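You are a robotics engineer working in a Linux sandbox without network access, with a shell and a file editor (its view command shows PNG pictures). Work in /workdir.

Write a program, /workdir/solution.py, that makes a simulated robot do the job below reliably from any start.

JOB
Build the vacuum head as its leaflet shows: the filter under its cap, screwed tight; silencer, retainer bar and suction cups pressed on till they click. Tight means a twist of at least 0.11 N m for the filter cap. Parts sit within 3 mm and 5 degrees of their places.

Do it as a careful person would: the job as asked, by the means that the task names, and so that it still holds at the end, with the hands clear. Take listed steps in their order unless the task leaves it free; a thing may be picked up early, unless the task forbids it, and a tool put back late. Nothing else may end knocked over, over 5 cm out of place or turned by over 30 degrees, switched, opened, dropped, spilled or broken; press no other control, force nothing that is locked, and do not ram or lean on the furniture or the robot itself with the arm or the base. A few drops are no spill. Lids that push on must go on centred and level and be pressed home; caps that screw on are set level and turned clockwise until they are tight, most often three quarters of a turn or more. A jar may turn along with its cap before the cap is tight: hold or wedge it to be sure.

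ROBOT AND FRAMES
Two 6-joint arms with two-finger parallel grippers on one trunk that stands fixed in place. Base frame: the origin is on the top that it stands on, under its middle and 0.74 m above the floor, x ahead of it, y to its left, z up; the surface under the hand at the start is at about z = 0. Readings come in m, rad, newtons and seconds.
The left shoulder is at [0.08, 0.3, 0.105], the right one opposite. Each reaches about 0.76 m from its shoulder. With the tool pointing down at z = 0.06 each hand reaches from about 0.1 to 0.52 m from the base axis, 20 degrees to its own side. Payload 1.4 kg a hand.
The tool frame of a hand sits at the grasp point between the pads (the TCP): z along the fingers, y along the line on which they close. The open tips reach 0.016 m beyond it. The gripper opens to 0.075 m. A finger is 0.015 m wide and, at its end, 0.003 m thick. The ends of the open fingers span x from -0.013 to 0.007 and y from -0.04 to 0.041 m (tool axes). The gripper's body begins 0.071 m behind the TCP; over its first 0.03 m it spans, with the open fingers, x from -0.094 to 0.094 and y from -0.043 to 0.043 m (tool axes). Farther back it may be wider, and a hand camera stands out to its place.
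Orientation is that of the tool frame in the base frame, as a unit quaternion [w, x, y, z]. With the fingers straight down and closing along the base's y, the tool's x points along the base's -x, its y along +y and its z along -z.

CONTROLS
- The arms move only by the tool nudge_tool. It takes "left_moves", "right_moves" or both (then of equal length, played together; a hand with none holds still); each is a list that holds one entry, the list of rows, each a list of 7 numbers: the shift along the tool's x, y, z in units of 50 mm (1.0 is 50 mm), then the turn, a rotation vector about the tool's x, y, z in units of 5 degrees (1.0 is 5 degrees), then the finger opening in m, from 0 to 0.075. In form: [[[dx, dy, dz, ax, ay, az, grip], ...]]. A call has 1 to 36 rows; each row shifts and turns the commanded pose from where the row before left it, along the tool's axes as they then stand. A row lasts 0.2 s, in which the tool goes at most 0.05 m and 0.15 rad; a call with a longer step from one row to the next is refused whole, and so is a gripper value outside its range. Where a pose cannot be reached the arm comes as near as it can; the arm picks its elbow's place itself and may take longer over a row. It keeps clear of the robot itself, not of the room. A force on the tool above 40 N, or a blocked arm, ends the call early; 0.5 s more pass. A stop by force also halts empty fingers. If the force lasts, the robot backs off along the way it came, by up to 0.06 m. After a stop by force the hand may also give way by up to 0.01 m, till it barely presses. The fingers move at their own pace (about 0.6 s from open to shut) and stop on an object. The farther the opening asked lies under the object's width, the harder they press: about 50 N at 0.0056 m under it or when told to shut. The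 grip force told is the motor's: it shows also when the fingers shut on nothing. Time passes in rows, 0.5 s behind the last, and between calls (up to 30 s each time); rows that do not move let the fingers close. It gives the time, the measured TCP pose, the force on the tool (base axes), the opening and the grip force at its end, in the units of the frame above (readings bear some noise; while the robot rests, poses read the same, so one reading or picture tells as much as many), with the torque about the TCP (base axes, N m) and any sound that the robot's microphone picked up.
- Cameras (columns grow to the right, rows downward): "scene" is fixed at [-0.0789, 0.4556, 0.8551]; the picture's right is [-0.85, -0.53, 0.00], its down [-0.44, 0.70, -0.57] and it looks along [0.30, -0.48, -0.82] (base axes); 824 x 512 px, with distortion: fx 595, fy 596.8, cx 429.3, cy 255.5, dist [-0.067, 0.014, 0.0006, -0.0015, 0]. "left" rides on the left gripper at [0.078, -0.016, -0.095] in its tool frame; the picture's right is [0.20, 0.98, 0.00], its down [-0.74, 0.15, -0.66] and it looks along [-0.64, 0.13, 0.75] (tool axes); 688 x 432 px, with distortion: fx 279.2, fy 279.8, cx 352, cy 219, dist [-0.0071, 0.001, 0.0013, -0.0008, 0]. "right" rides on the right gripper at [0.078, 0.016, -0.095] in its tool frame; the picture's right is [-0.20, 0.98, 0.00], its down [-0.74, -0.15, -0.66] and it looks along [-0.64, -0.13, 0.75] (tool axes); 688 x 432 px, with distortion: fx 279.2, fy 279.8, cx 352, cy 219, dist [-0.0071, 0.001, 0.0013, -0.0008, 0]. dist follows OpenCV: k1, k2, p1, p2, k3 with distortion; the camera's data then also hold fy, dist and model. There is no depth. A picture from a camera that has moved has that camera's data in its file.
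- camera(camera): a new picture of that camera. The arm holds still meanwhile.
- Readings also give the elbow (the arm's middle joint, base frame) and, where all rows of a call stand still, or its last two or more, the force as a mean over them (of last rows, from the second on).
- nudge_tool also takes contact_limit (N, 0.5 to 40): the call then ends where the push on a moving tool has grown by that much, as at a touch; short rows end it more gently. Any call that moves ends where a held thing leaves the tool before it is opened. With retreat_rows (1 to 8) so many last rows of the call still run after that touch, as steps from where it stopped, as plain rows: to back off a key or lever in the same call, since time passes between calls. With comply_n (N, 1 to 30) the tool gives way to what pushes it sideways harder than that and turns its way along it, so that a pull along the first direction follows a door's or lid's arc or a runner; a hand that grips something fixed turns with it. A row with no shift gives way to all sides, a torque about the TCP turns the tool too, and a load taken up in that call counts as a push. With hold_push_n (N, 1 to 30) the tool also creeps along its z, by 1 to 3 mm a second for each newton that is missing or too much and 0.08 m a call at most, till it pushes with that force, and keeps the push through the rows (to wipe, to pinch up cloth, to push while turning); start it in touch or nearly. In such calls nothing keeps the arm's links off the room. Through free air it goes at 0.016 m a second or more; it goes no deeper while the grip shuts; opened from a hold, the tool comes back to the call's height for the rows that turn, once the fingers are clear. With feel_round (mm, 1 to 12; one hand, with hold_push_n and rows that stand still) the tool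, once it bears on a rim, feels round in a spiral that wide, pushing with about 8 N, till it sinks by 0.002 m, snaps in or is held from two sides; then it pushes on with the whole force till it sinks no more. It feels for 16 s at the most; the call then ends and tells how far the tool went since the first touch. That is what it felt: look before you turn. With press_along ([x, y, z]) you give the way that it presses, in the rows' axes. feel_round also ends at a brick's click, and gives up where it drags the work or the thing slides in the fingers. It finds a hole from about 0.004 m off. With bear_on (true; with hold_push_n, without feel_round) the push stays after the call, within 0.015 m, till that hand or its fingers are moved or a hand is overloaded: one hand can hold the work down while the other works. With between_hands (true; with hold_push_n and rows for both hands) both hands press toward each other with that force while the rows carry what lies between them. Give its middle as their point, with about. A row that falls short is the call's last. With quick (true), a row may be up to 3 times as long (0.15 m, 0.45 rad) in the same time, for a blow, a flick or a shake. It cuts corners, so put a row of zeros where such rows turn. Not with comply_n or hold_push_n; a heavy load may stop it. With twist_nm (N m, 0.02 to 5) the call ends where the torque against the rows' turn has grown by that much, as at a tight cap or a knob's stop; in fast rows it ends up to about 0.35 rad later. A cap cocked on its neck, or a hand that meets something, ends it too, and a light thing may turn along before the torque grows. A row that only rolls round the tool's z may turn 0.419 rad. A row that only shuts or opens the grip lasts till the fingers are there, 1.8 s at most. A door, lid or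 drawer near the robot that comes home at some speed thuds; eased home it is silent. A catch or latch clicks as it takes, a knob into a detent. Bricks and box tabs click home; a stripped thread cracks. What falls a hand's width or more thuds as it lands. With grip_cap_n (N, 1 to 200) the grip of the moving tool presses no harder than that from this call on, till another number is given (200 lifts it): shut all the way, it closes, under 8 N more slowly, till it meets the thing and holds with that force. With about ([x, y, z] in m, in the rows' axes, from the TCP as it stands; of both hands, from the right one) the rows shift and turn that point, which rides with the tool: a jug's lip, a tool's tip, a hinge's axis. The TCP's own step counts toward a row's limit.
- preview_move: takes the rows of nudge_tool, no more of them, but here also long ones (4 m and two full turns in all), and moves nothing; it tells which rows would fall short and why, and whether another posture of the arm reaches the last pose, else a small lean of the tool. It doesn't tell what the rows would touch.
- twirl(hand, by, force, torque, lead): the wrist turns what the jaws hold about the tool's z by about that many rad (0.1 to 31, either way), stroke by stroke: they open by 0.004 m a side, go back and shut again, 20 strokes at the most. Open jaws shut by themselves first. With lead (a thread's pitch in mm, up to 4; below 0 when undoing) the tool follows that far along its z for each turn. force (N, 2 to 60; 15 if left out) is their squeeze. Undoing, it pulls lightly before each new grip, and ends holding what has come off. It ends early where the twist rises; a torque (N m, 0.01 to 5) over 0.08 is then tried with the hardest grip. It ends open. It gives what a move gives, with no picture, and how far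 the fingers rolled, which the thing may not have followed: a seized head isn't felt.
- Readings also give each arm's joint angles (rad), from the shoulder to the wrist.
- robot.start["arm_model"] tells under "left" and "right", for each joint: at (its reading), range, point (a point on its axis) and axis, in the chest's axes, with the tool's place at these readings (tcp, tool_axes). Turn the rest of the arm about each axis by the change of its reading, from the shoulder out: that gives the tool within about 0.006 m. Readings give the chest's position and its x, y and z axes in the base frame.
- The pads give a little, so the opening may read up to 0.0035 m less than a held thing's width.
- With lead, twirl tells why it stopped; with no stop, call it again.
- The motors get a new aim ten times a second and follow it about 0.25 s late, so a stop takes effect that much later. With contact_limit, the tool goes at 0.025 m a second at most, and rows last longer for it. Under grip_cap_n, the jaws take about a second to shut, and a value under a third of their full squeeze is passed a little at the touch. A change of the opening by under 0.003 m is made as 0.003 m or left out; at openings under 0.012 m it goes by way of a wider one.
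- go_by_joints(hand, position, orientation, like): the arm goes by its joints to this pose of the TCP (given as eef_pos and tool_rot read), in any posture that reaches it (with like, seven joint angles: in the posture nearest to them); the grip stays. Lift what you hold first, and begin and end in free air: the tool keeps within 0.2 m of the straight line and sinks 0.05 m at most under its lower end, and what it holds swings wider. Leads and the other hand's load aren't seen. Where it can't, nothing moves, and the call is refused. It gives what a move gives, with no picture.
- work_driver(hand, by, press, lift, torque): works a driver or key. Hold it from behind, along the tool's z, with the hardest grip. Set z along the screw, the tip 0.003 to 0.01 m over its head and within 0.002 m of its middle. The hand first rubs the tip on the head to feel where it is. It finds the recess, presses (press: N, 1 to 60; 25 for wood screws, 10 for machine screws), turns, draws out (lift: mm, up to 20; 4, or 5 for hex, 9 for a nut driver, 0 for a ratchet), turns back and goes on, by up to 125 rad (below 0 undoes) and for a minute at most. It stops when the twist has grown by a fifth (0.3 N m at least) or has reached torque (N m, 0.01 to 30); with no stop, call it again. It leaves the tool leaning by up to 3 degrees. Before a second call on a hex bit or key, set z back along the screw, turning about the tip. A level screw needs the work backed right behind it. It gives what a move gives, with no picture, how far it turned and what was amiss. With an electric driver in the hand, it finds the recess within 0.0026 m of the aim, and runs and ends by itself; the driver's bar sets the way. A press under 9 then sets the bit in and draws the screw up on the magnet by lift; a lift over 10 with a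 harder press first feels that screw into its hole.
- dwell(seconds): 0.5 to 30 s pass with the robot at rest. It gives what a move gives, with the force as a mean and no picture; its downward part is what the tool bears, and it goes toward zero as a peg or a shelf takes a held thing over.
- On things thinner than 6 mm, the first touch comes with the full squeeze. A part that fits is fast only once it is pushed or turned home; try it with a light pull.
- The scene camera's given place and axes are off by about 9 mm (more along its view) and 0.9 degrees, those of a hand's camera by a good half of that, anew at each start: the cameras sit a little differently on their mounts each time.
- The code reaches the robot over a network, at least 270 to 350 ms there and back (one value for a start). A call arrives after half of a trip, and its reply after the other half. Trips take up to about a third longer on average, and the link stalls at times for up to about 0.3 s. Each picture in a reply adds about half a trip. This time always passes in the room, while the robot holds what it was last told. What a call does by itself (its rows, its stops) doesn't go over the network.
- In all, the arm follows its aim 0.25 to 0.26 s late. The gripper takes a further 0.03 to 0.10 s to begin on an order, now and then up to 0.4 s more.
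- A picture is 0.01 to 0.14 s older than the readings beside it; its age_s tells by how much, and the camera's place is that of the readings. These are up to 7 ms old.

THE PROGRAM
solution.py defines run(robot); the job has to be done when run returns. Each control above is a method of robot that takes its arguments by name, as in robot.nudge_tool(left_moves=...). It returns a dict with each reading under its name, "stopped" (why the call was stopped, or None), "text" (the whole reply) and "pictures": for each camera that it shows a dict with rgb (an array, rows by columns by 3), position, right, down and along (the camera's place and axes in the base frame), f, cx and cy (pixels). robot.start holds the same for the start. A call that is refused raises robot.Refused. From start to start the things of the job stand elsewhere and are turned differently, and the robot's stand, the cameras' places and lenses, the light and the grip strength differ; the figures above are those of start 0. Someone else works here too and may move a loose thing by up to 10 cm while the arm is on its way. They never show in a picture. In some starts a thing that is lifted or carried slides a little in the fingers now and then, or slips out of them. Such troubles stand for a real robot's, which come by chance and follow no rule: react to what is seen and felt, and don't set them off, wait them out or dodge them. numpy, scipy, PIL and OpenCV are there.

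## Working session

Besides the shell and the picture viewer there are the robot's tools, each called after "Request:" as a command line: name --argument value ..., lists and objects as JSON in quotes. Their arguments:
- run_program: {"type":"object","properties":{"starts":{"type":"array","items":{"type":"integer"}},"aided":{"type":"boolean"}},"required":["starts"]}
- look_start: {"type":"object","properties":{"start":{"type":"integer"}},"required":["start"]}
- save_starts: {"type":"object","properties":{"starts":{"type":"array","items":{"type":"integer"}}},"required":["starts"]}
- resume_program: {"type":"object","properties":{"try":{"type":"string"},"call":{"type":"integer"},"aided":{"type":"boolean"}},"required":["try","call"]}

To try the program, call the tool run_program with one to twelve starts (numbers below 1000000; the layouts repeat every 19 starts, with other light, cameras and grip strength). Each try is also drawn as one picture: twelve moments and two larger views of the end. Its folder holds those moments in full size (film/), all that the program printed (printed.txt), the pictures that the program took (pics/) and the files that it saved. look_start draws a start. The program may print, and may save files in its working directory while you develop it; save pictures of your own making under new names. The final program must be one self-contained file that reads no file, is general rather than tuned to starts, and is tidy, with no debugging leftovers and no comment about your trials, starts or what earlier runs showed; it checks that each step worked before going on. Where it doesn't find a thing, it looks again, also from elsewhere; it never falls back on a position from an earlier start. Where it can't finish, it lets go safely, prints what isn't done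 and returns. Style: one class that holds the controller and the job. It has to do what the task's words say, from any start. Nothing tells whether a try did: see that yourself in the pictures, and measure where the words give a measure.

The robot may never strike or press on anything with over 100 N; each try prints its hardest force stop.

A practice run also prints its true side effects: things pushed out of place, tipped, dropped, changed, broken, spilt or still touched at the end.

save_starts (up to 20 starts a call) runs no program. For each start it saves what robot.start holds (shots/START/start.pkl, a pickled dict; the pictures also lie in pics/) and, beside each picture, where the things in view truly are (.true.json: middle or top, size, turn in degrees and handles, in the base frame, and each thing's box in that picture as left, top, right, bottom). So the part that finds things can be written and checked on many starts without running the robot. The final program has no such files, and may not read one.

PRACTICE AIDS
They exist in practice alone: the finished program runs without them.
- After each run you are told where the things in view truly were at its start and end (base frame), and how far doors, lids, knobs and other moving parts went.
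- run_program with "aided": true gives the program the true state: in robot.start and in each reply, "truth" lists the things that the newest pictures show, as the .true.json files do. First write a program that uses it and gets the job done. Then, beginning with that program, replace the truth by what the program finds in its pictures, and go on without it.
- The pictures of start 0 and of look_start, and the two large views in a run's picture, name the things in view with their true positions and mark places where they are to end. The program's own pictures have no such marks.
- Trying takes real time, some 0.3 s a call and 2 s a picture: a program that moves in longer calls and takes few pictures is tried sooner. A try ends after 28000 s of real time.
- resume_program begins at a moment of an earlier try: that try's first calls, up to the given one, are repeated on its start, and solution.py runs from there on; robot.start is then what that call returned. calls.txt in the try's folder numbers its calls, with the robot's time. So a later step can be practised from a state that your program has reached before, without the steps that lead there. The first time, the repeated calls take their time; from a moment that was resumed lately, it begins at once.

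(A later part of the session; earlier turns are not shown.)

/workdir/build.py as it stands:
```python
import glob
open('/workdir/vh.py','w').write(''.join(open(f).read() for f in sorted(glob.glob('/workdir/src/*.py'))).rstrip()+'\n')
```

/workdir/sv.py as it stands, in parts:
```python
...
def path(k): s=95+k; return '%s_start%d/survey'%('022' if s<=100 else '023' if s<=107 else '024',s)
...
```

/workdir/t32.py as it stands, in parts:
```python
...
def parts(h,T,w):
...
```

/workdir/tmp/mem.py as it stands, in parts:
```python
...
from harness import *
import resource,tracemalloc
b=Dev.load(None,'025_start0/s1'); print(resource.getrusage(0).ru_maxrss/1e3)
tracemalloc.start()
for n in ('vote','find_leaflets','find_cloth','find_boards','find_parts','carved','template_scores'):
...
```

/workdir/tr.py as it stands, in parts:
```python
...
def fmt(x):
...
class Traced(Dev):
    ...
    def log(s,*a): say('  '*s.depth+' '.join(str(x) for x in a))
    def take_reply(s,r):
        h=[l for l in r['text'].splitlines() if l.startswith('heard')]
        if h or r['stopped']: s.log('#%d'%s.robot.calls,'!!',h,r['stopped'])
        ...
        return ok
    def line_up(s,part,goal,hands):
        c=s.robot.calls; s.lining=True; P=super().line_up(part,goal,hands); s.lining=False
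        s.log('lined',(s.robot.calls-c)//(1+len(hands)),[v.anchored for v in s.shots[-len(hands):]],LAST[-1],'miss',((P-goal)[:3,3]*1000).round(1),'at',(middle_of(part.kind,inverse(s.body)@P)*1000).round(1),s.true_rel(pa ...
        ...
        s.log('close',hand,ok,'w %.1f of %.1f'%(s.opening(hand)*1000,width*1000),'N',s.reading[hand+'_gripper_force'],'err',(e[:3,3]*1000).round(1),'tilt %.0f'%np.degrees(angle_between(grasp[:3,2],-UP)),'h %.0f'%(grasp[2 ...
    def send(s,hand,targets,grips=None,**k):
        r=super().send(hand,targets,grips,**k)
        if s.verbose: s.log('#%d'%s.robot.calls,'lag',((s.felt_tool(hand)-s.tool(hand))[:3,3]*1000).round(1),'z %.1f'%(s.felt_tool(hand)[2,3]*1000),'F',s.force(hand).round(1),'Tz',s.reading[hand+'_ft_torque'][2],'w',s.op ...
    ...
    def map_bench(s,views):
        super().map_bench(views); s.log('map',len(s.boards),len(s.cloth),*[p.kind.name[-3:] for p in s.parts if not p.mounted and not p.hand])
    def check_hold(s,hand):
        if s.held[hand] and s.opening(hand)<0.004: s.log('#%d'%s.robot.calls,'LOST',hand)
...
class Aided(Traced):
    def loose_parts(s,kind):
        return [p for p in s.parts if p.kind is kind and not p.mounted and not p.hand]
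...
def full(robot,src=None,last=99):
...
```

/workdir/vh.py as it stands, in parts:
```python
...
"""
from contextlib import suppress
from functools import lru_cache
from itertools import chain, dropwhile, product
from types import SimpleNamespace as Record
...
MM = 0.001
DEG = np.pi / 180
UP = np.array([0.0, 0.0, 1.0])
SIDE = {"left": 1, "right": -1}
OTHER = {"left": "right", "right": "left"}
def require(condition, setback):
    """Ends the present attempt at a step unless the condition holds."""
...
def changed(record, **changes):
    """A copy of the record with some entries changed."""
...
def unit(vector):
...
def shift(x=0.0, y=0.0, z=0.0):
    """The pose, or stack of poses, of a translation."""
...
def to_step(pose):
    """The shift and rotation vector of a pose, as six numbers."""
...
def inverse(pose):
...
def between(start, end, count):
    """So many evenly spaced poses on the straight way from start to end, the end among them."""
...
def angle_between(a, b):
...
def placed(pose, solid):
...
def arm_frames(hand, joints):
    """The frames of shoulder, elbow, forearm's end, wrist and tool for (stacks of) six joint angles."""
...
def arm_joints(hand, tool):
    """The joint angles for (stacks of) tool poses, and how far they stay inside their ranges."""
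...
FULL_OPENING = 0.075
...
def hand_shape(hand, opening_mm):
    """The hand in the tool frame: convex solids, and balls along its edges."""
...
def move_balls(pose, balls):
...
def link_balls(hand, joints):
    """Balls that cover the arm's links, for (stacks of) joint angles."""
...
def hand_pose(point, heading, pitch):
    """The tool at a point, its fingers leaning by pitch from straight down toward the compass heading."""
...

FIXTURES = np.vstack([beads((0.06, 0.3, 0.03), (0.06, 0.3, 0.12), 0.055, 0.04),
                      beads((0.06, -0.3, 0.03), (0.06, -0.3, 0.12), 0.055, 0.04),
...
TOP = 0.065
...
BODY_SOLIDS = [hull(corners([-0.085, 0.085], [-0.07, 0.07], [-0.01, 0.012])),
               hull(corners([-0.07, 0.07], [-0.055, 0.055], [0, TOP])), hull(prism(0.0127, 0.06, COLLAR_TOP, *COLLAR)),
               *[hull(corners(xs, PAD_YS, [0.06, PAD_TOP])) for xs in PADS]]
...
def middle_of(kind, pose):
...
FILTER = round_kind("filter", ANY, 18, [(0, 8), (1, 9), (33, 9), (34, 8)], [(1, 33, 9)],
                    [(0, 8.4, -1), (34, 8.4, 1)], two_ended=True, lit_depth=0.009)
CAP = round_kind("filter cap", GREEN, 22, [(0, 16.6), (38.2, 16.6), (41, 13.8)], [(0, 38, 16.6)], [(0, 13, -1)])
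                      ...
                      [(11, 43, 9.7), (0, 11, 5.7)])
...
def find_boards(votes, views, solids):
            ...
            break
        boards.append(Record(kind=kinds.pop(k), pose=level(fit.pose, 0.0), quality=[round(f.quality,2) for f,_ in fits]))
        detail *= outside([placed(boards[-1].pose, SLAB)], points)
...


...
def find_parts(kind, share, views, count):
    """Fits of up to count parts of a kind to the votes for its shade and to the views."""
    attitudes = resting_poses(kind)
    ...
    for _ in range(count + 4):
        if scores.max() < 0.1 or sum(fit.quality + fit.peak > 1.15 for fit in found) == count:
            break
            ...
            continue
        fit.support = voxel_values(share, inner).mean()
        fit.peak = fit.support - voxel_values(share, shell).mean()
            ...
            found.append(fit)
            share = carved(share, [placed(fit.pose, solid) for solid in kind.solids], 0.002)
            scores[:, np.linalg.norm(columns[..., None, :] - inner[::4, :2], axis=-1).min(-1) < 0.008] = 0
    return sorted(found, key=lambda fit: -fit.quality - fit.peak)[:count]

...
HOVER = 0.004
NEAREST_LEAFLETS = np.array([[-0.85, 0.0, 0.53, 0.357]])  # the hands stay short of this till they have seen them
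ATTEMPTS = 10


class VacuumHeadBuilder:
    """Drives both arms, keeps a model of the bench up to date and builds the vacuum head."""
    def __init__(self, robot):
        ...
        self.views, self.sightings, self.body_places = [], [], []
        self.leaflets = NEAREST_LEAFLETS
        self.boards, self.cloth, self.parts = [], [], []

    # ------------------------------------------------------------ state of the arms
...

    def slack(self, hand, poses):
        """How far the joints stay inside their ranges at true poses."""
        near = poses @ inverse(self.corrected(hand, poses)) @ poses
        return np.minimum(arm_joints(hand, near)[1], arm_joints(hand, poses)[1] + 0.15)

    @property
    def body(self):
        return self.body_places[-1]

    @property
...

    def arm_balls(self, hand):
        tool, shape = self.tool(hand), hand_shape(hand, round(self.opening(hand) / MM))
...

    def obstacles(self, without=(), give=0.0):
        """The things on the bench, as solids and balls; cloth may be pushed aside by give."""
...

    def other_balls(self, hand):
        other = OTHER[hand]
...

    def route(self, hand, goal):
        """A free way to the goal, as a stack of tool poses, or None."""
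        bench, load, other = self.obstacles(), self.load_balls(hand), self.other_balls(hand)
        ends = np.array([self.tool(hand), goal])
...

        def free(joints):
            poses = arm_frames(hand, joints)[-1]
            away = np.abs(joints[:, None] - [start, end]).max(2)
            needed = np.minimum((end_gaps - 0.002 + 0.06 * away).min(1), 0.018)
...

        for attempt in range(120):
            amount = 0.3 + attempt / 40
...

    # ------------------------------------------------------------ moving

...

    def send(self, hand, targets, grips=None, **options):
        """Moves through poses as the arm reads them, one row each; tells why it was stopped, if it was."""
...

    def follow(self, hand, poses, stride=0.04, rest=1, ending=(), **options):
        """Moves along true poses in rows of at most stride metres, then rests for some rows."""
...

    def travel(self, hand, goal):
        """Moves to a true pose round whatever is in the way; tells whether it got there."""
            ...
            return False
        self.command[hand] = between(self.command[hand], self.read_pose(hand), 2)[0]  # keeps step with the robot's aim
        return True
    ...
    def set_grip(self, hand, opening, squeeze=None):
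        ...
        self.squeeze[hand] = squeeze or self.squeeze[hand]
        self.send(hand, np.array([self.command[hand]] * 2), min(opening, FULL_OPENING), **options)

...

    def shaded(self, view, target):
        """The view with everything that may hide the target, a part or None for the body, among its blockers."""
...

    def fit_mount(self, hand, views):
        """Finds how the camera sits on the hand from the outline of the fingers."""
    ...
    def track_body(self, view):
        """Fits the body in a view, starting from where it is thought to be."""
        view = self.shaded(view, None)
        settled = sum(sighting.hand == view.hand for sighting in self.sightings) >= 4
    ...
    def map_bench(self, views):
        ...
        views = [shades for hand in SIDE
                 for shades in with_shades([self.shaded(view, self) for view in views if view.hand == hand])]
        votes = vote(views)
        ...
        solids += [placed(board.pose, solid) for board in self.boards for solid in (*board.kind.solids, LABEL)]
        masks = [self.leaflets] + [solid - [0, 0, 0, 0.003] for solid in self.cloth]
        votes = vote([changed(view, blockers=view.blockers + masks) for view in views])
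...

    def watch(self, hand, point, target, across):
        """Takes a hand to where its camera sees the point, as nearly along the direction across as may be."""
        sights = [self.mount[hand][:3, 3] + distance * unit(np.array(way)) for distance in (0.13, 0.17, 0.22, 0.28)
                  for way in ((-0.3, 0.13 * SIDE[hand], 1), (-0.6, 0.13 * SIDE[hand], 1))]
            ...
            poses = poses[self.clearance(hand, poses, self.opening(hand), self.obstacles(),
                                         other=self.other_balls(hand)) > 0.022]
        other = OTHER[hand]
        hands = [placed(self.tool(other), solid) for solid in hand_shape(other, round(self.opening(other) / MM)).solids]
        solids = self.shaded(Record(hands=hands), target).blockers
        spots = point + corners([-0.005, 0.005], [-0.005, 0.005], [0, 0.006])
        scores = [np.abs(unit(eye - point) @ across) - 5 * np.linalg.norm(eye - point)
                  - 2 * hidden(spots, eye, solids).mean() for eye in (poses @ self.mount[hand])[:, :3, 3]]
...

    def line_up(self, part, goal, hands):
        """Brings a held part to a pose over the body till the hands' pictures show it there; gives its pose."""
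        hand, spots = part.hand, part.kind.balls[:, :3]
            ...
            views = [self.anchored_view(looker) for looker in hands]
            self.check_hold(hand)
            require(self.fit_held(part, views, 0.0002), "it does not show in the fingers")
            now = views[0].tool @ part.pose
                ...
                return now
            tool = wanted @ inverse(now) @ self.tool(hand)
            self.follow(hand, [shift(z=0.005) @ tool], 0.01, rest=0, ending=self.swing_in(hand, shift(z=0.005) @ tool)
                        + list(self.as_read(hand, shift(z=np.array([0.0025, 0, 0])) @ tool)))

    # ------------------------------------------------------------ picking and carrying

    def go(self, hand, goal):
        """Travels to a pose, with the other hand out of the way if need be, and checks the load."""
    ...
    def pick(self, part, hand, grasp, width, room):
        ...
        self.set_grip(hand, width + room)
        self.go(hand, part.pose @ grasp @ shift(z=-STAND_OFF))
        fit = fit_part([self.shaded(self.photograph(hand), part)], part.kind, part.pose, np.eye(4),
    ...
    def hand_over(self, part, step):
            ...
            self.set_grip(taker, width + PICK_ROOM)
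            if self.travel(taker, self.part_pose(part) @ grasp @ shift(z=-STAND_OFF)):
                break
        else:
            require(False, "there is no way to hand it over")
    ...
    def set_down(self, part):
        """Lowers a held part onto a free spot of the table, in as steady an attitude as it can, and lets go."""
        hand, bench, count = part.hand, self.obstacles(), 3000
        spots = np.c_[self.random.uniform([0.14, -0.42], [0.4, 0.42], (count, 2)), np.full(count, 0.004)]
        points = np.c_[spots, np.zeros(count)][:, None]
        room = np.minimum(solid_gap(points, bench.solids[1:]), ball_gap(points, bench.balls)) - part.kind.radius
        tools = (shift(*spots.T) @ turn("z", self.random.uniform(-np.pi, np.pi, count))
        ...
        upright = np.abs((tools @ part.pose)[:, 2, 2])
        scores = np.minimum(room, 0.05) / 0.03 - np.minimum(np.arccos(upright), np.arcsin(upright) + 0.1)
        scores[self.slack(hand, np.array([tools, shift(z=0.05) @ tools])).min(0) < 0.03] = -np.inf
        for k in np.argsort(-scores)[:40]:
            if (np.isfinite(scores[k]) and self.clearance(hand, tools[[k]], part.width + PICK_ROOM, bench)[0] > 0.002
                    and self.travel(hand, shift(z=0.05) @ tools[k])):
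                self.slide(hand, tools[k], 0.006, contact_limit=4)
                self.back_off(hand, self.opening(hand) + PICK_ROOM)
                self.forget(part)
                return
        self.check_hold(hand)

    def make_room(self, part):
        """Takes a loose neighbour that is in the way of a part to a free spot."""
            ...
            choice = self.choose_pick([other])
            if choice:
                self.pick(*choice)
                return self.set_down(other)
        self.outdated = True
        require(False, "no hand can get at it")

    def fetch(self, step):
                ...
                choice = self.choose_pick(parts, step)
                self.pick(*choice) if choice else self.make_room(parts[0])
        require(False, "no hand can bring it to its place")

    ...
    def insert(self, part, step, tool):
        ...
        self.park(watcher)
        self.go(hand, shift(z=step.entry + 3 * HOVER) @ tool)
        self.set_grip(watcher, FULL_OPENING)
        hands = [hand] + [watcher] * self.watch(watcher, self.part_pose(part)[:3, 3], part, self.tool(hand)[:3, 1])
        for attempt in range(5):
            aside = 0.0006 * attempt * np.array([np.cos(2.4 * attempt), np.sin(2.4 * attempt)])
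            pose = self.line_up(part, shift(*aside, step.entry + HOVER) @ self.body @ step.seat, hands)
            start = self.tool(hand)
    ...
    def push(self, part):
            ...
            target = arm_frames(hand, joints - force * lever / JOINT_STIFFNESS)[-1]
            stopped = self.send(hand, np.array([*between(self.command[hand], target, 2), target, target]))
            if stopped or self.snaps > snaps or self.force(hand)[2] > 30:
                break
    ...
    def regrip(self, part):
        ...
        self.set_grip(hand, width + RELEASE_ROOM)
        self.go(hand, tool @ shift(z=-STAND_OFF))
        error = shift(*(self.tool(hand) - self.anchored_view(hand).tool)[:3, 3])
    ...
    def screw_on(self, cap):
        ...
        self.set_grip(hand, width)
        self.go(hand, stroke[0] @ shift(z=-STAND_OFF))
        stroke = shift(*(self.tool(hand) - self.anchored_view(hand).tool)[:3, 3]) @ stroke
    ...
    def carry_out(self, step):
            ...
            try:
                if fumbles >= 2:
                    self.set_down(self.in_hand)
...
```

```bash
cd /workdir; cat > solution.py <<'E'
import sys; sys.path.insert(0,'/workdir')
from tr import *
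def run(robot): full(robot)
E
cat > ed.py <<'E'
"""helper for edits"""
def sub(path,old,new,count=1):
    s=open('/workdir/'+path).read(); assert s.count(old)>=1,(path,old[:60]); assert count!=1 or s.count(old)==1,('many',path,old[:60])
    open('/workdir/'+path,'w').write(s.replace(old,new))
def span(path,start,end,new):
    s=open('/workdir/'+path).read(); i=s.index(start); j=s.index(end,i+1) if end else len(s)
    open('/workdir/'+path,'w').write(s[:i]+new+s[j:])
E
python3 - <<'E'
from ed import *
M='src/m_ctrl.py'
sub('src/a_geom.py','from contextlib import suppress\n','import re\nfrom contextlib import suppress\n')
sub('src/a_geom.py','from itertools import chain, dropwhile, product','from itertools import chain, dropwhile, islice, product')
sub('src/c_hand.py','0.12), 0.055, 0.04)','0.12), 0.062, 0.04)',2)
sub(M,"        self.leaflets = NEAREST_LEAFLETS\n","        self.leaflets = NEAREST_LEAFLETS\n        self.barred = {hand: [] for hand in SIDE}\n")
sub(M,"ATTEMPTS = 10","ATTEMPTS = 14")
span(M,'    def slack(self','    @property\n    def body','''    def slack(self, hand, poses):
        """How far the joints stay inside their ranges at true poses; less than nothing near barred poses."""
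        near = poses @ inverse(self.corrected(hand, poses)) @ poses
        slack = np.minimum(arm_joints(hand, near)[1], arm_joints(hand, poses)[1] + 0.15)
        for pose in self.barred[hand]:
            slack = np.where(np.linalg.norm((poses - pose) * [1, 1, 1, 25], axis=(-2, -1)) < 0.8, -1.0, slack)
        return slack

''')
span(M,'    def other_balls(self','    def route(','''    def other_balls(self, hand, tools=None):
        """Balls round the other arm and its load, where it is or with its tool at each of these poses."""
        other, balls = OTHER[hand], []
        shape, load = hand_shape(other, round(self.opening(other) / MM)), self.load_balls(other)
        carried = np.vstack([shape.edges, shape.camera] + ([] if load is None else [load]))
        for tool in [self.tool(other)] if tools is None else tools:
            balls += [move_balls(tool, carried), link_balls(other, arm_joints(other, tool)[0])]
        return np.vstack(balls)

''')
span(M,'    def arm_balls(self','    def obstacles(','')
span(M,'    def route(self','        bench, load, other','''    def routes(self, hand, goal):
        """Yields free ways to the goal, as stacks of tool poses. A load is kept as low as may be."""
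''')
sub(M,'''        def free(joints):
            poses = arm_frames(hand, joints)[-1]
''','''        def free(joints, headroom):
            poses = arm_frames(hand, joints)[-1]
            if load is not None and poses[:, 2, 3].max() > ends[:, 2, 3].max() + headroom:
                return False
''')
span(M,'        for attempt in range(120):','    # ------------------------------------------------------------ moving','''        for attempt in range(200 if end_gaps[1] > -0.008 else 0):
            amount, headroom = 0.3 + attempt % 50 / 50 * (1 + attempt / 80), 0.02 + 0.0012 * attempt
            stops = [[], [raised((start + end) / 2, amount)], [raised(start, amount), raised(end, amount)]][
                attempt and 1 + attempt % 2]
            stops = [start, *stops, end]
            joints = np.vstack([leg(a, b) for a, b in zip(stops, stops[1:])])
            if free(joints[1::4] if len(joints) > 8 else joints, headroom) and free(joints, headroom):
                yield arm_frames(hand, joints)[-1]

    def allowed(self, hand, poses):
        """Asks the robot whether the arm can follow true poses; bars a pose at which it would meet its body."""
        poses = poses[np.linspace(len(poses) - 1, 0, min(len(poses), 36)).astype(int)[::-1]]
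        text = self.robot.preview_move(**self.moves(hand, self.as_read(hand, poses), self.grip[hand]))["text"]
        clash = re.search(r"row (\\d+): the arm would meet the robot's body", text)
        if clash:
            self.barred[hand].append(poses[int(clash[1]) - 1])
        return "would meet" not in text and shortfall(text) < 0.004

''')
span(M,'    def send(self','    def follow(','''    def moves(self, hand, targets, opening):
        """The rows that lead through poses as the arm reads them."""
        poses = np.concatenate([[self.command[hand]], targets])
        steps = to_step(inverse(poses[:-1]) @ poses[1:]) / np.repeat([0.05, 5 * DEG], 3)
        return {hand + "_moves": [np.c_[steps, np.full(len(steps), opening)].tolist()]}

    def send(self, hand, targets, **options):
        """Moves through poses as the arm reads them, one row each; tells whether it was stopped on the way."""
        for first in range(0, len(targets), 36):
            chunk = targets[first:first + 36]
            reply = self.take_reply(self.robot.nudge_tool(**self.moves(hand, chunk, self.grip[hand]), **options))
            stopped = bool(reply["stopped"]) or shortfall(reply["text"]) > 0.004
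            self.command[hand] = self.read_pose(hand) if stopped else chunk[-1]
            if stopped:
                return True
        return False

''')
span(M,'    def travel(self','        self.command[hand] = between','''    def travel(self, hand, goal, onward=()):
        """Moves to a true pose round whatever is in the way, if the arm can then go onward; tells whether it did."""
        ways = (way for way in islice(self.routes(hand, goal), 3) if self.allowed(hand, np.array([*way, *onward])))
        way = next(ways, None)
        if way is None or self.follow(hand, way, ending=self.swing_in(hand, goal)):
            return False
''')
sub(M,'''        self.send(hand, np.array([self.command[hand]] * 2), min(opening, FULL_OPENING), **options)''','''        self.grip[hand] = min(opening, FULL_OPENING)
        self.send(hand, np.array([self.command[hand]] * 2), **options)''')
sub(M,'''class VacuumHeadBuilder:''','''def shortfall(text):
    """By how many metres a reply says that the arm falls short of a row."""
    return max(map(float, re.findall(r"short by ([\\d.]+) m", text)), default=0.0)


class VacuumHeadBuilder:''')
span(M,'    def shaded(self','    def fit_mount(','''    def screens(self, without=None):
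        """The things on the bench that may hide something, apart from the body and one part."""
        return ([placed(self.part_pose(part), solid) for part in self.parts if part is not without
                 for solid in part.kind.solids]
                + [placed(board.pose, solid) + [0, 0, 0, 0.002] for board in self.boards for solid in board.kind.solids]
                + [solid + [0, 0, 0, 0.002] for solid in self.cloth])

    def part_view(self, view, part=None):
        """The view with all that may hide a part among its blockers."""
        body = [placed(self.body, solid) + [0, 0, 0, 0.0005] for solid in BODY_SOLIDS[1:]]
        return changed(view, blockers=view.hands + self.screens(part) + body)

    def body_view(self, view):
        """The view with all that may hide the body among its blockers."""
        return changed(view, blockers=view.hands + self.screens())

''')
import re,glob
for f in glob.glob('src/*.py')+['tr.py']:
    s=open(f).read()
    s=re.sub(r'self\.shaded\((\w+), None\)',r'self.body_view(\1)',s); s=s.replace('self.shaded(view, self)','self.part_view(view)').replace('self.shaded(','self.part_view(')
    open(f,'w').write(s)
sub('tr.py','def send(s,hand,targets,grips=None,**k):\n        r=super().send(hand,targets,grips,**k)','def send(s,hand,targets,**k):\n        r=super().send(hand,targets,**k)')
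sub('tr.py',"if l.startswith('heard')]","if l.startswith('heard') or 'reach' in l or 'leant' in l]")
sub('tr.py',"    def check_hold(","""    def allowed(s,hand,poses):
        ok=super().allowed(hand,poses)
        if not ok: s.log('#%d'%s.robot.calls,'PREVIEW',fmt(poses[-1]),s.robot.log[-1][2]['text'][:150])
        return ok
    def travel(s,hand,goal,onward=()):
        ok=super().travel(hand,goal,onward)
        if not ok: s.log('#%d'%s.robot.calls,'no travel',hand,fmt(goal))
        return ok
    def check_hold(""")
# watching
Q='src/q_align.py'
span(Q,'    def watch(self','        sights =','''    def watch(self, hand, part, keep_off):
        """Takes a hand to where its camera sees the other hand's part from the side, clear of the other's poses."""
        point, other = self.part_pose(part)[:3, 3], OTHER[hand]
''')
sub(Q,"other=self.other_balls(hand)) > 0.022]\n        other = OTHER[hand]\n","other=self.other_balls(hand, keep_off)) > 0.018]\n")
sub(Q,"self.part_view(Record(hands=hands), target).blockers","self.part_view(Record(hands=hands), part).blockers")
sub(Q,"np.abs(unit(eye - point) @ across)","np.abs(unit(eye - point) @ self.tool(other)[:3, 1])")
sub(Q,'''            tool = wanted @ inverse(now) @ self.tool(hand)
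''','''            tool = wanted @ inverse(now) @ self.tool(hand)
            tools = np.array([tool, shift(z=-depth) @ tool])
            gaps = self.clearance(hand, tools, self.opening(hand), self.obstacles(), other=self.other_balls(hand))
            require(gaps.min() > -0.001 and self.slack(hand, tools).min() > -0.02
                    and angle_between(now[:3, 2], UP) < 12 * DEG, "it has shifted in the fingers")
''')
sub(Q,'''    def line_up(self, part, goal, hands):
        """Brings a held part to a pose over the body till the hands' pictures show it there; gives its pose."""''','''    def line_up(self, part, goal, depth, hands):
        """Brings a held part to a pose, depth above its seat, till the hands' pictures show it there; gives its pose."""''')
sub('tr.py','def line_up(s,part,goal,hands):','def line_up(s,part,goal,depth,hands):'); sub('tr.py','super().line_up(part,goal,hands)','super().line_up(part,goal,depth,hands)')
S='src/s_job.py'
span(S,'        self.go(hand, shift(z=step.entry + 3','        for attempt in range(5):','''        above, depth = shift(z=step.entry + 3 * HOVER) @ tool, step.entry + HOVER
        self.go(hand, above, [tool])
        self.set_grip(watcher, FULL_OPENING)
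        hands = [hand] + [watcher] * self.watch(watcher, part, [above, tool, tool @ shift(z=-STAND_OFF)])
''')
sub(S,"shift(*aside, step.entry + HOVER) @ self.body @ step.seat, hands)","shift(*aside, depth) @ self.body @ step.seat, depth, hands)")
sub(S,"self.go(hand, tool @ shift(z=-STAND_OFF))","self.go(hand, tool @ shift(z=-STAND_OFF), [tool])")
sub(S,"self.go(hand, stroke[0] @ shift(z=-STAND_OFF))","self.go(hand, stroke[0] @ shift(z=-STAND_OFF), stroke[::3])")
sub(S,"if fumbles >= 2:","if fumbles >= 3:")
sub(S,'''            stopped = self.send(hand, np.array([*between(self.command[hand], target, 2), target, target]))
''','''            if arm_joints(hand, target)[1] < -0.03:
                break
            stopped = self.send(hand, np.array([*between(self.command[hand], target, 2), target, target]))
''')
R='src/r_carry.py'
span(R,'    def go(self','        self.check_hold(hand)\n        require(arrived','''    def go(self, hand, goal, onward=()):
        """Travels to a pose, with the other hand out of the way if need be, and checks the load."""
        other = OTHER[hand]
        arrived = self.travel(hand, goal, onward)
        if not arrived and not self.reading["stopped"] and not self.held[other] and self.park(other):
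            arrived = self.travel(hand, goal, onward)
''')
sub(R,"self.go(hand, part.pose @ grasp @ shift(z=-STAND_OFF))","self.go(hand, part.pose @ grasp @ shift(z=-STAND_OFF), [part.pose @ grasp])")
sub(R,"""            if self.travel(taker, self.part_pose(part) @ grasp @ shift(z=-STAND_OFF)):
                break
""","""            tool = self.part_pose(part) @ grasp
            if self.travel(taker, tool @ shift(z=-STAND_OFF), [tool]):
                break
""")
span(R,'        hand, bench, count = part.hand','        points = np.c_','''        hand, bench, count = part.hand, self.obstacles(), 3000
        self.park(OTHER[hand])
        spots = np.c_[self.random.uniform([0.18, -0.4], [0.4, 0.4], (count, 2)), np.full(count, 0.004)]
''')
sub(R,"""        scores = np.minimum(room, 0.05) / 0.03 - np.minimum(np.arccos(upright), np.arcsin(upright) + 0.1)
""","""        scores = (np.minimum(room, 0.05) / 0.03 - np.minimum(np.arccos(upright), np.arcsin(upright) + 0.1)
                  - 2 * np.linalg.norm(spots[:, :2] - [0.3, self.tool(hand)[1, 3]], axis=1))
""")
span(R,'        for k in np.argsort(-scores)[:40]:','    def make_room','''        for k in np.argsort(-scores)[:40]:
            if (np.isfinite(scores[k]) and self.clearance(hand, tools[[k]], part.width + PICK_ROOM, bench)[0] > 0.002
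                    and self.travel(hand, shift(z=0.05) @ tools[k], tools[[k]])):
                self.slide(hand, tools[k], 0.006, contact_limit=4)
                self.back_off(hand, self.opening(hand) + PICK_ROOM)
                return self.forget(part)
            self.check_hold(hand)
        require(False, "there is nowhere to put it down")

''')
sub(R,"                self.pick(*choice) if choice else self.make_room(parts[0])\n","                if choice:\n                    self.pick(*choice)\n                else:\n                    self.make_room(parts[0])\n")
O='src/o_map.py'
span(O,'        masks = [self.leaflets]','    def loose_parts','''        self.seek_parts(views, solids, [self.leaflets] + [solid - [0, 0, 0, 0.003] for solid in self.cloth], 0.0)
        for height in (0.02, TOP):
            if len(self.parts) < len(STEPS):
                self.seek_parts(views, solids, [self.leaflets], height)

    def seek_parts(self, views, solids, masks, height):
        """Adds the missing parts that rest at about that height outside the solids and show beside the masks."""
        drop = shift(z=-height)

        def lowered(screens):
            return [changed(view, pose=drop @ view.pose,
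                            blockers=[placed(drop, solid) for solid in self.part_view(view).blockers + screens])
                    for view in views]

        votes = vote(lowered(masks))
        for kind in (BAR, CAP, CUP, STEM, SILENCER, FILTER):
            missing = sum(step.kind is kind for step in STEPS) - sum(part.kind is kind for part in self.parts)
            if missing:
                known = [placed(self.part_pose(part), solid) for part in self.parts for solid in part.kind.solids]
                share = carved(votes[kind.name], [placed(drop, solid) for solid in solids + known], 0.001)
                self.parts += [Record(kind=kind, pose=inverse(drop) @ pose, hand=None, mounted=False, step=None)
                               for pose in find_parts(kind, share, lowered([]), missing)]

''')
F='src/f_find.py'
sub(F,", quality=[round(f.quality,2) for f,_ in fits]","")
sub(F,'"""Fits of up to count parts of a kind to the votes for its shade and to the views."""','"""The poses of up to count parts of a kind, from the votes for its shade and from the views."""')
sub(F,"sum(fit.quality + fit.peak > 1.15 for fit in found) == count","sum(merit > 1.15 for merit, _ in found) == count")
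span(F,'        fit.support =','            share = carved','''        peak = voxel_values(share, inner).mean() - voxel_values(share, shell).mean()
        if fit.quality > 0.45 and peak > 0.15 and fit.quality + peak > 0.85:
            found.append((fit.quality + peak, fit.pose))
''')
sub(F,"    return sorted(found, key=lambda fit: -fit.quality - fit.peak)[:count]","    return [pose for _, pose in sorted(found, key=lambda pair: -pair[0])[:count]]")
E
python3 build.py; export OMP_NUM_THREADS=1 OPENBLAS_NUM_THREADS=1; cat > tmp/a.py <<'E'
import sys; sys.path.insert(0,'/workdir')
from tr import *
b=Traced.load(None,'025_start0/s0')
for h,side in SIDE.items():
    P=np.array([hand_pose((x,y*side,z),hd*side*DEG,p*DEG) for x,y,z,hd,p in SURVEY]); print(h,(b.clearance(h,P,0.075,b.obstacles(),other=b.other_balls(h))*1000).round())
b=Traced.load(None,'026_start6/end'); t=time.time(); b.log=print; b.map_bench(b.views); print(time.time()-t,[(p.kind.name,(middle_of(p.kind,p.pose)*1000).round()) for p in b.parts if p.kind is FILTER])
E
python3 tmp/a.py; python3 -m pyflakes vh.py 2>/dev/null | head
```

```text
left [120. 144.  90. 125. 101. 128.  44.  67. 105. 107.  60.]
right [120. 144.  90. 125. 101. 128.  44.  67. 105. 107.  60.]
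map 2 2 bar cap cup cup cup cup tem tem tem tem cer ter
29.30660653114319 [('filter', array([ 80., 166.,  14.]))]
```

```bash
cd /workdir && ls && cat solution.py && cat tr.py && wc -l src/* vh.py
```

```text
__pycache__
ba.py
build.py
dev.py
ed.py
exp.py
harness.py
kin.py
lg.sh
mont.py
pics
runs
shots
solution.py
src
start0
survey.txt
sv.py
t1.py
t10.py
t11.py
t12.py
t13.py
t14.py
t15.py
t16.py
t17.py
t18.py
t19.py
t2.py
t20.py
t21.py
t22.py
t23.py
t24.py
t25.py
t26.py
t27.py
t28.py
t3.py
t30.py
t31.py
t32.py
t33.py
t4.py
t5.py
t6.py
t7.py
t8.py
t9.py
tmp
tr.py
v.py
vh.py
vis0.py
import sys; sys.path.insert(0,'/workdir')
from tr import *
def run(robot): full(robot)
"""dev tracing subclass"""
from exp import *
import functools, time
def fmt(x):
    if isinstance(x,Record): return getattr(getattr(x,'kind',x),'name','R')
    if isinstance(x,np.ndarray): return 'T%s'%(x[:3,3]*1000).round().astype(int) if x.shape==(4,4) else 'A%s'%(x.shape,)
    if isinstance(x,float): return '%.4f'%x
    if isinstance(x,tuple): return '('+','.join(fmt(y) for y in x)+')'
    if isinstance(x,list): return 'L%d'%len(x)
    return str(x)[:60]
class Traced(Dev):
    depth=0
    def log(s,*a): say('  '*s.depth+' '.join(str(x) for x in a))
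    def take_reply(s,r):
        h=[l for l in r['text'].splitlines() if l.startswith('heard') or 'reach' in l or 'leant' in l]
        if h or r['stopped']: s.log('#%d'%s.robot.calls,'!!',h,r['stopped'])
        return super().take_reply(r)
    def true_rel(s,part):
        T=s.robot.truth
        if not T: return ''
        bt=[t for t in T if t['name']=='vacuum head body']
        if not bt: return ''
        B=inverse(shift(*bt[0]['centre'][:2])@turn('z',bt[0]['yaw']*DEG)); me=apply(inverse(s.body),middle_of(part.kind,s.part_pose(part)))
        c=[(apply(B,t['centre']),t) for t in T if t['name']==NAME[part.kind.name]]
        if not c: return ''
        p,t=min(c,key=lambda c:np.linalg.norm(c[0]-me)); return 'true %s tilt %s'%((p*1000).round(1),t['tilt'])
    def fit_held(s,part,views,wobble):
        old=part.pose; ok=super().fit_held(part,views,wobble); m=lambda P:middle_of(part.kind,P)
        if not ok or wobble>0.0005 or np.abs(m(part.pose)-m(old)).max()>0.001: s.log('held',len(views),[getattr(v,'anchored','-') for v in views],'d',((m(part.pose)-m(old))*1000).round(1),'ang %.1f'%np.degrees(angle_between(old[:3,2],part.pose[:3,2])),LAST[-1],'at',(m(inverse(s.body)@views[0].tool@part.pose)*1000).round(1),s.true_rel(part))
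        return ok
    def line_up(s,part,goal,depth,hands):
        c=s.robot.calls; s.lining=True; P=super().line_up(part,goal,depth,hands); s.lining=False
        s.log('lined',(s.robot.calls-c)//(1+len(hands)),[v.anchored for v in s.shots[-len(hands):]],LAST[-1],'miss',((P-goal)[:3,3]*1000).round(1),'at',(middle_of(part.kind,inverse(s.body)@P)*1000).round(1),s.true_rel(part)); return P
    def seat_offset(s,part,step):
        o=super().seat_offset(part,step); s.log('seat offset',fmt(o),'q',LAST[-int(np.ceil(step.entry/0.005)):],s.true_rel(part)); return o
    def close_on(s,hand,part,grasp,width):
        e=inverse(s.tool(hand))@s.felt_tool(hand); ok=super().close_on(hand,part,grasp,width)
        s.log('close',hand,ok,'w %.1f of %.1f'%(s.opening(hand)*1000,width*1000),'N',s.reading[hand+'_gripper_force'],'err',(e[:3,3]*1000).round(1),'tilt %.0f'%np.degrees(angle_between(grasp[:3,2],-UP)),'h %.0f'%(grasp[2,3]*1000),LAST[-1]); return ok
    def send(s,hand,targets,**k):
        r=super().send(hand,targets,**k)
        if s.verbose: s.log('#%d'%s.robot.calls,'lag',((s.felt_tool(hand)-s.tool(hand))[:3,3]*1000).round(1),'z %.1f'%(s.felt_tool(hand)[2,3]*1000),'F',s.force(hand).round(1),'Tz',s.reading[hand+'_ft_torque'][2],'w',s.opening(hand))
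        return r
    verbose=0
    def carry_out(s,step):
        k=[x is step for x in STEPS].index(True)
        if k<s.first: return True
        s.depth=0; s.dump('s%d'%k); s.log('=== step',k,step.kind.name,'call',s.robot.calls); return super().carry_out(step)
    first=0
    def map_bench(s,views):
        super().map_bench(views); s.log('map',len(s.boards),len(s.cloth),*[p.kind.name[-3:] for p in s.parts if not p.mounted and not p.hand])
    def allowed(s,hand,poses):
        ok=super().allowed(hand,poses)
        if not ok: s.log('#%d'%s.robot.calls,'PREVIEW',fmt(poses[-1]),s.robot.log[-1][2]['text'][:150])
        return ok
    def travel(s,hand,goal,onward=()):
        ok=super().travel(hand,goal,onward)
        if not ok: s.log('#%d'%s.robot.calls,'no travel',hand,fmt(goal))
        return ok
    def check_hold(s,hand):
        if s.held[hand] and s.opening(hand)<0.004: s.log('#%d'%s.robot.calls,'LOST',hand)
        super().check_hold(hand)
LAST=['']
_fp=vh.fit_part
def _fit_part(*a,**k):
    f=_fp(*a,**k); LAST.append('q%.2f/%d'%(f.quality,f.count)); del LAST[:-30]; return f
vh.fit_part=_fit_part
def traced(name,verbose=0):
    def f(s,*a,**k):
        s.log('#%d t%.0f cpu%.0f'%(s.robot.calls,s.reading['time'],time.process_time()),name,*[fmt(x) for x in a]); s.depth+=1; s.verbose+=verbose
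        try:
            r=getattr(super(Traced,s),name)(*a,**k)
            if r is not None and r is not True: s.log('->',fmt(r))
            return r
        except RuntimeError as e: s.log('SETBACK',e); raise
        finally: s.depth-=1; s.verbose-=verbose
    setattr(Traced,name,f)
for n in ('mount_part','pick','hand_over','insert','regrip','set_down','watch','survey','find_body','make_room'): traced(n)
for n in ('lower','push','screw_on'): traced(n,1)
class Aided(Traced):
    def loose_parts(s,kind):
        return [p for p in s.parts if p.kind is kind and not p.mounted and not p.hand]
def session(robot,src,f,name='s',cls=Aided):
    robot=Log(robot); b=cls.load(robot,src)
    if not b.parts: b.from_truth(); b.leaflets=np.array([[-0.85,0,0.53,0.85*0.47]])
    for p in b.parts: p.misses=getattr(p,'misses',0)
    try: f(b)
    except Exception: say(traceback.format_exc())
    say('calls',robot.calls); b.dump(name); robot.save()

def full(robot,src=None,last=99):
    robot=Log(robot)
    try:
        if src:
            b=Traced.load(robot,src); b.first=int(src.split('/s')[-1]); b.depth=b.verbose=0
            for k,step in enumerate(STEPS[:last+1]):
                if not b.carry_out(step): break
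            else:
                if last>=len(STEPS)-1: [b.park(h) for h in SIDE]
        else: b=Traced(robot); b.build()
    except Exception: say(traceback.format_exc())
    say('END calls',robot.calls,'t',b.reading['time'],'cpu',time.process_time()); b.dump('end'); robot.save()
   203 src/a_geom.py
   219 src/b_vision.py
   102 src/c_hand.py
    85 src/d_body.py
   129 src/e_parts.py
   199 src/f_find.py
   361 src/m_ctrl.py
    66 src/n_survey.py
    49 src/o_map.py
   115 src/p_plan.py
    76 src/q_align.py
   137 src/r_carry.py
   181 src/s_job.py
  1922 vh.py
  3844 total
```

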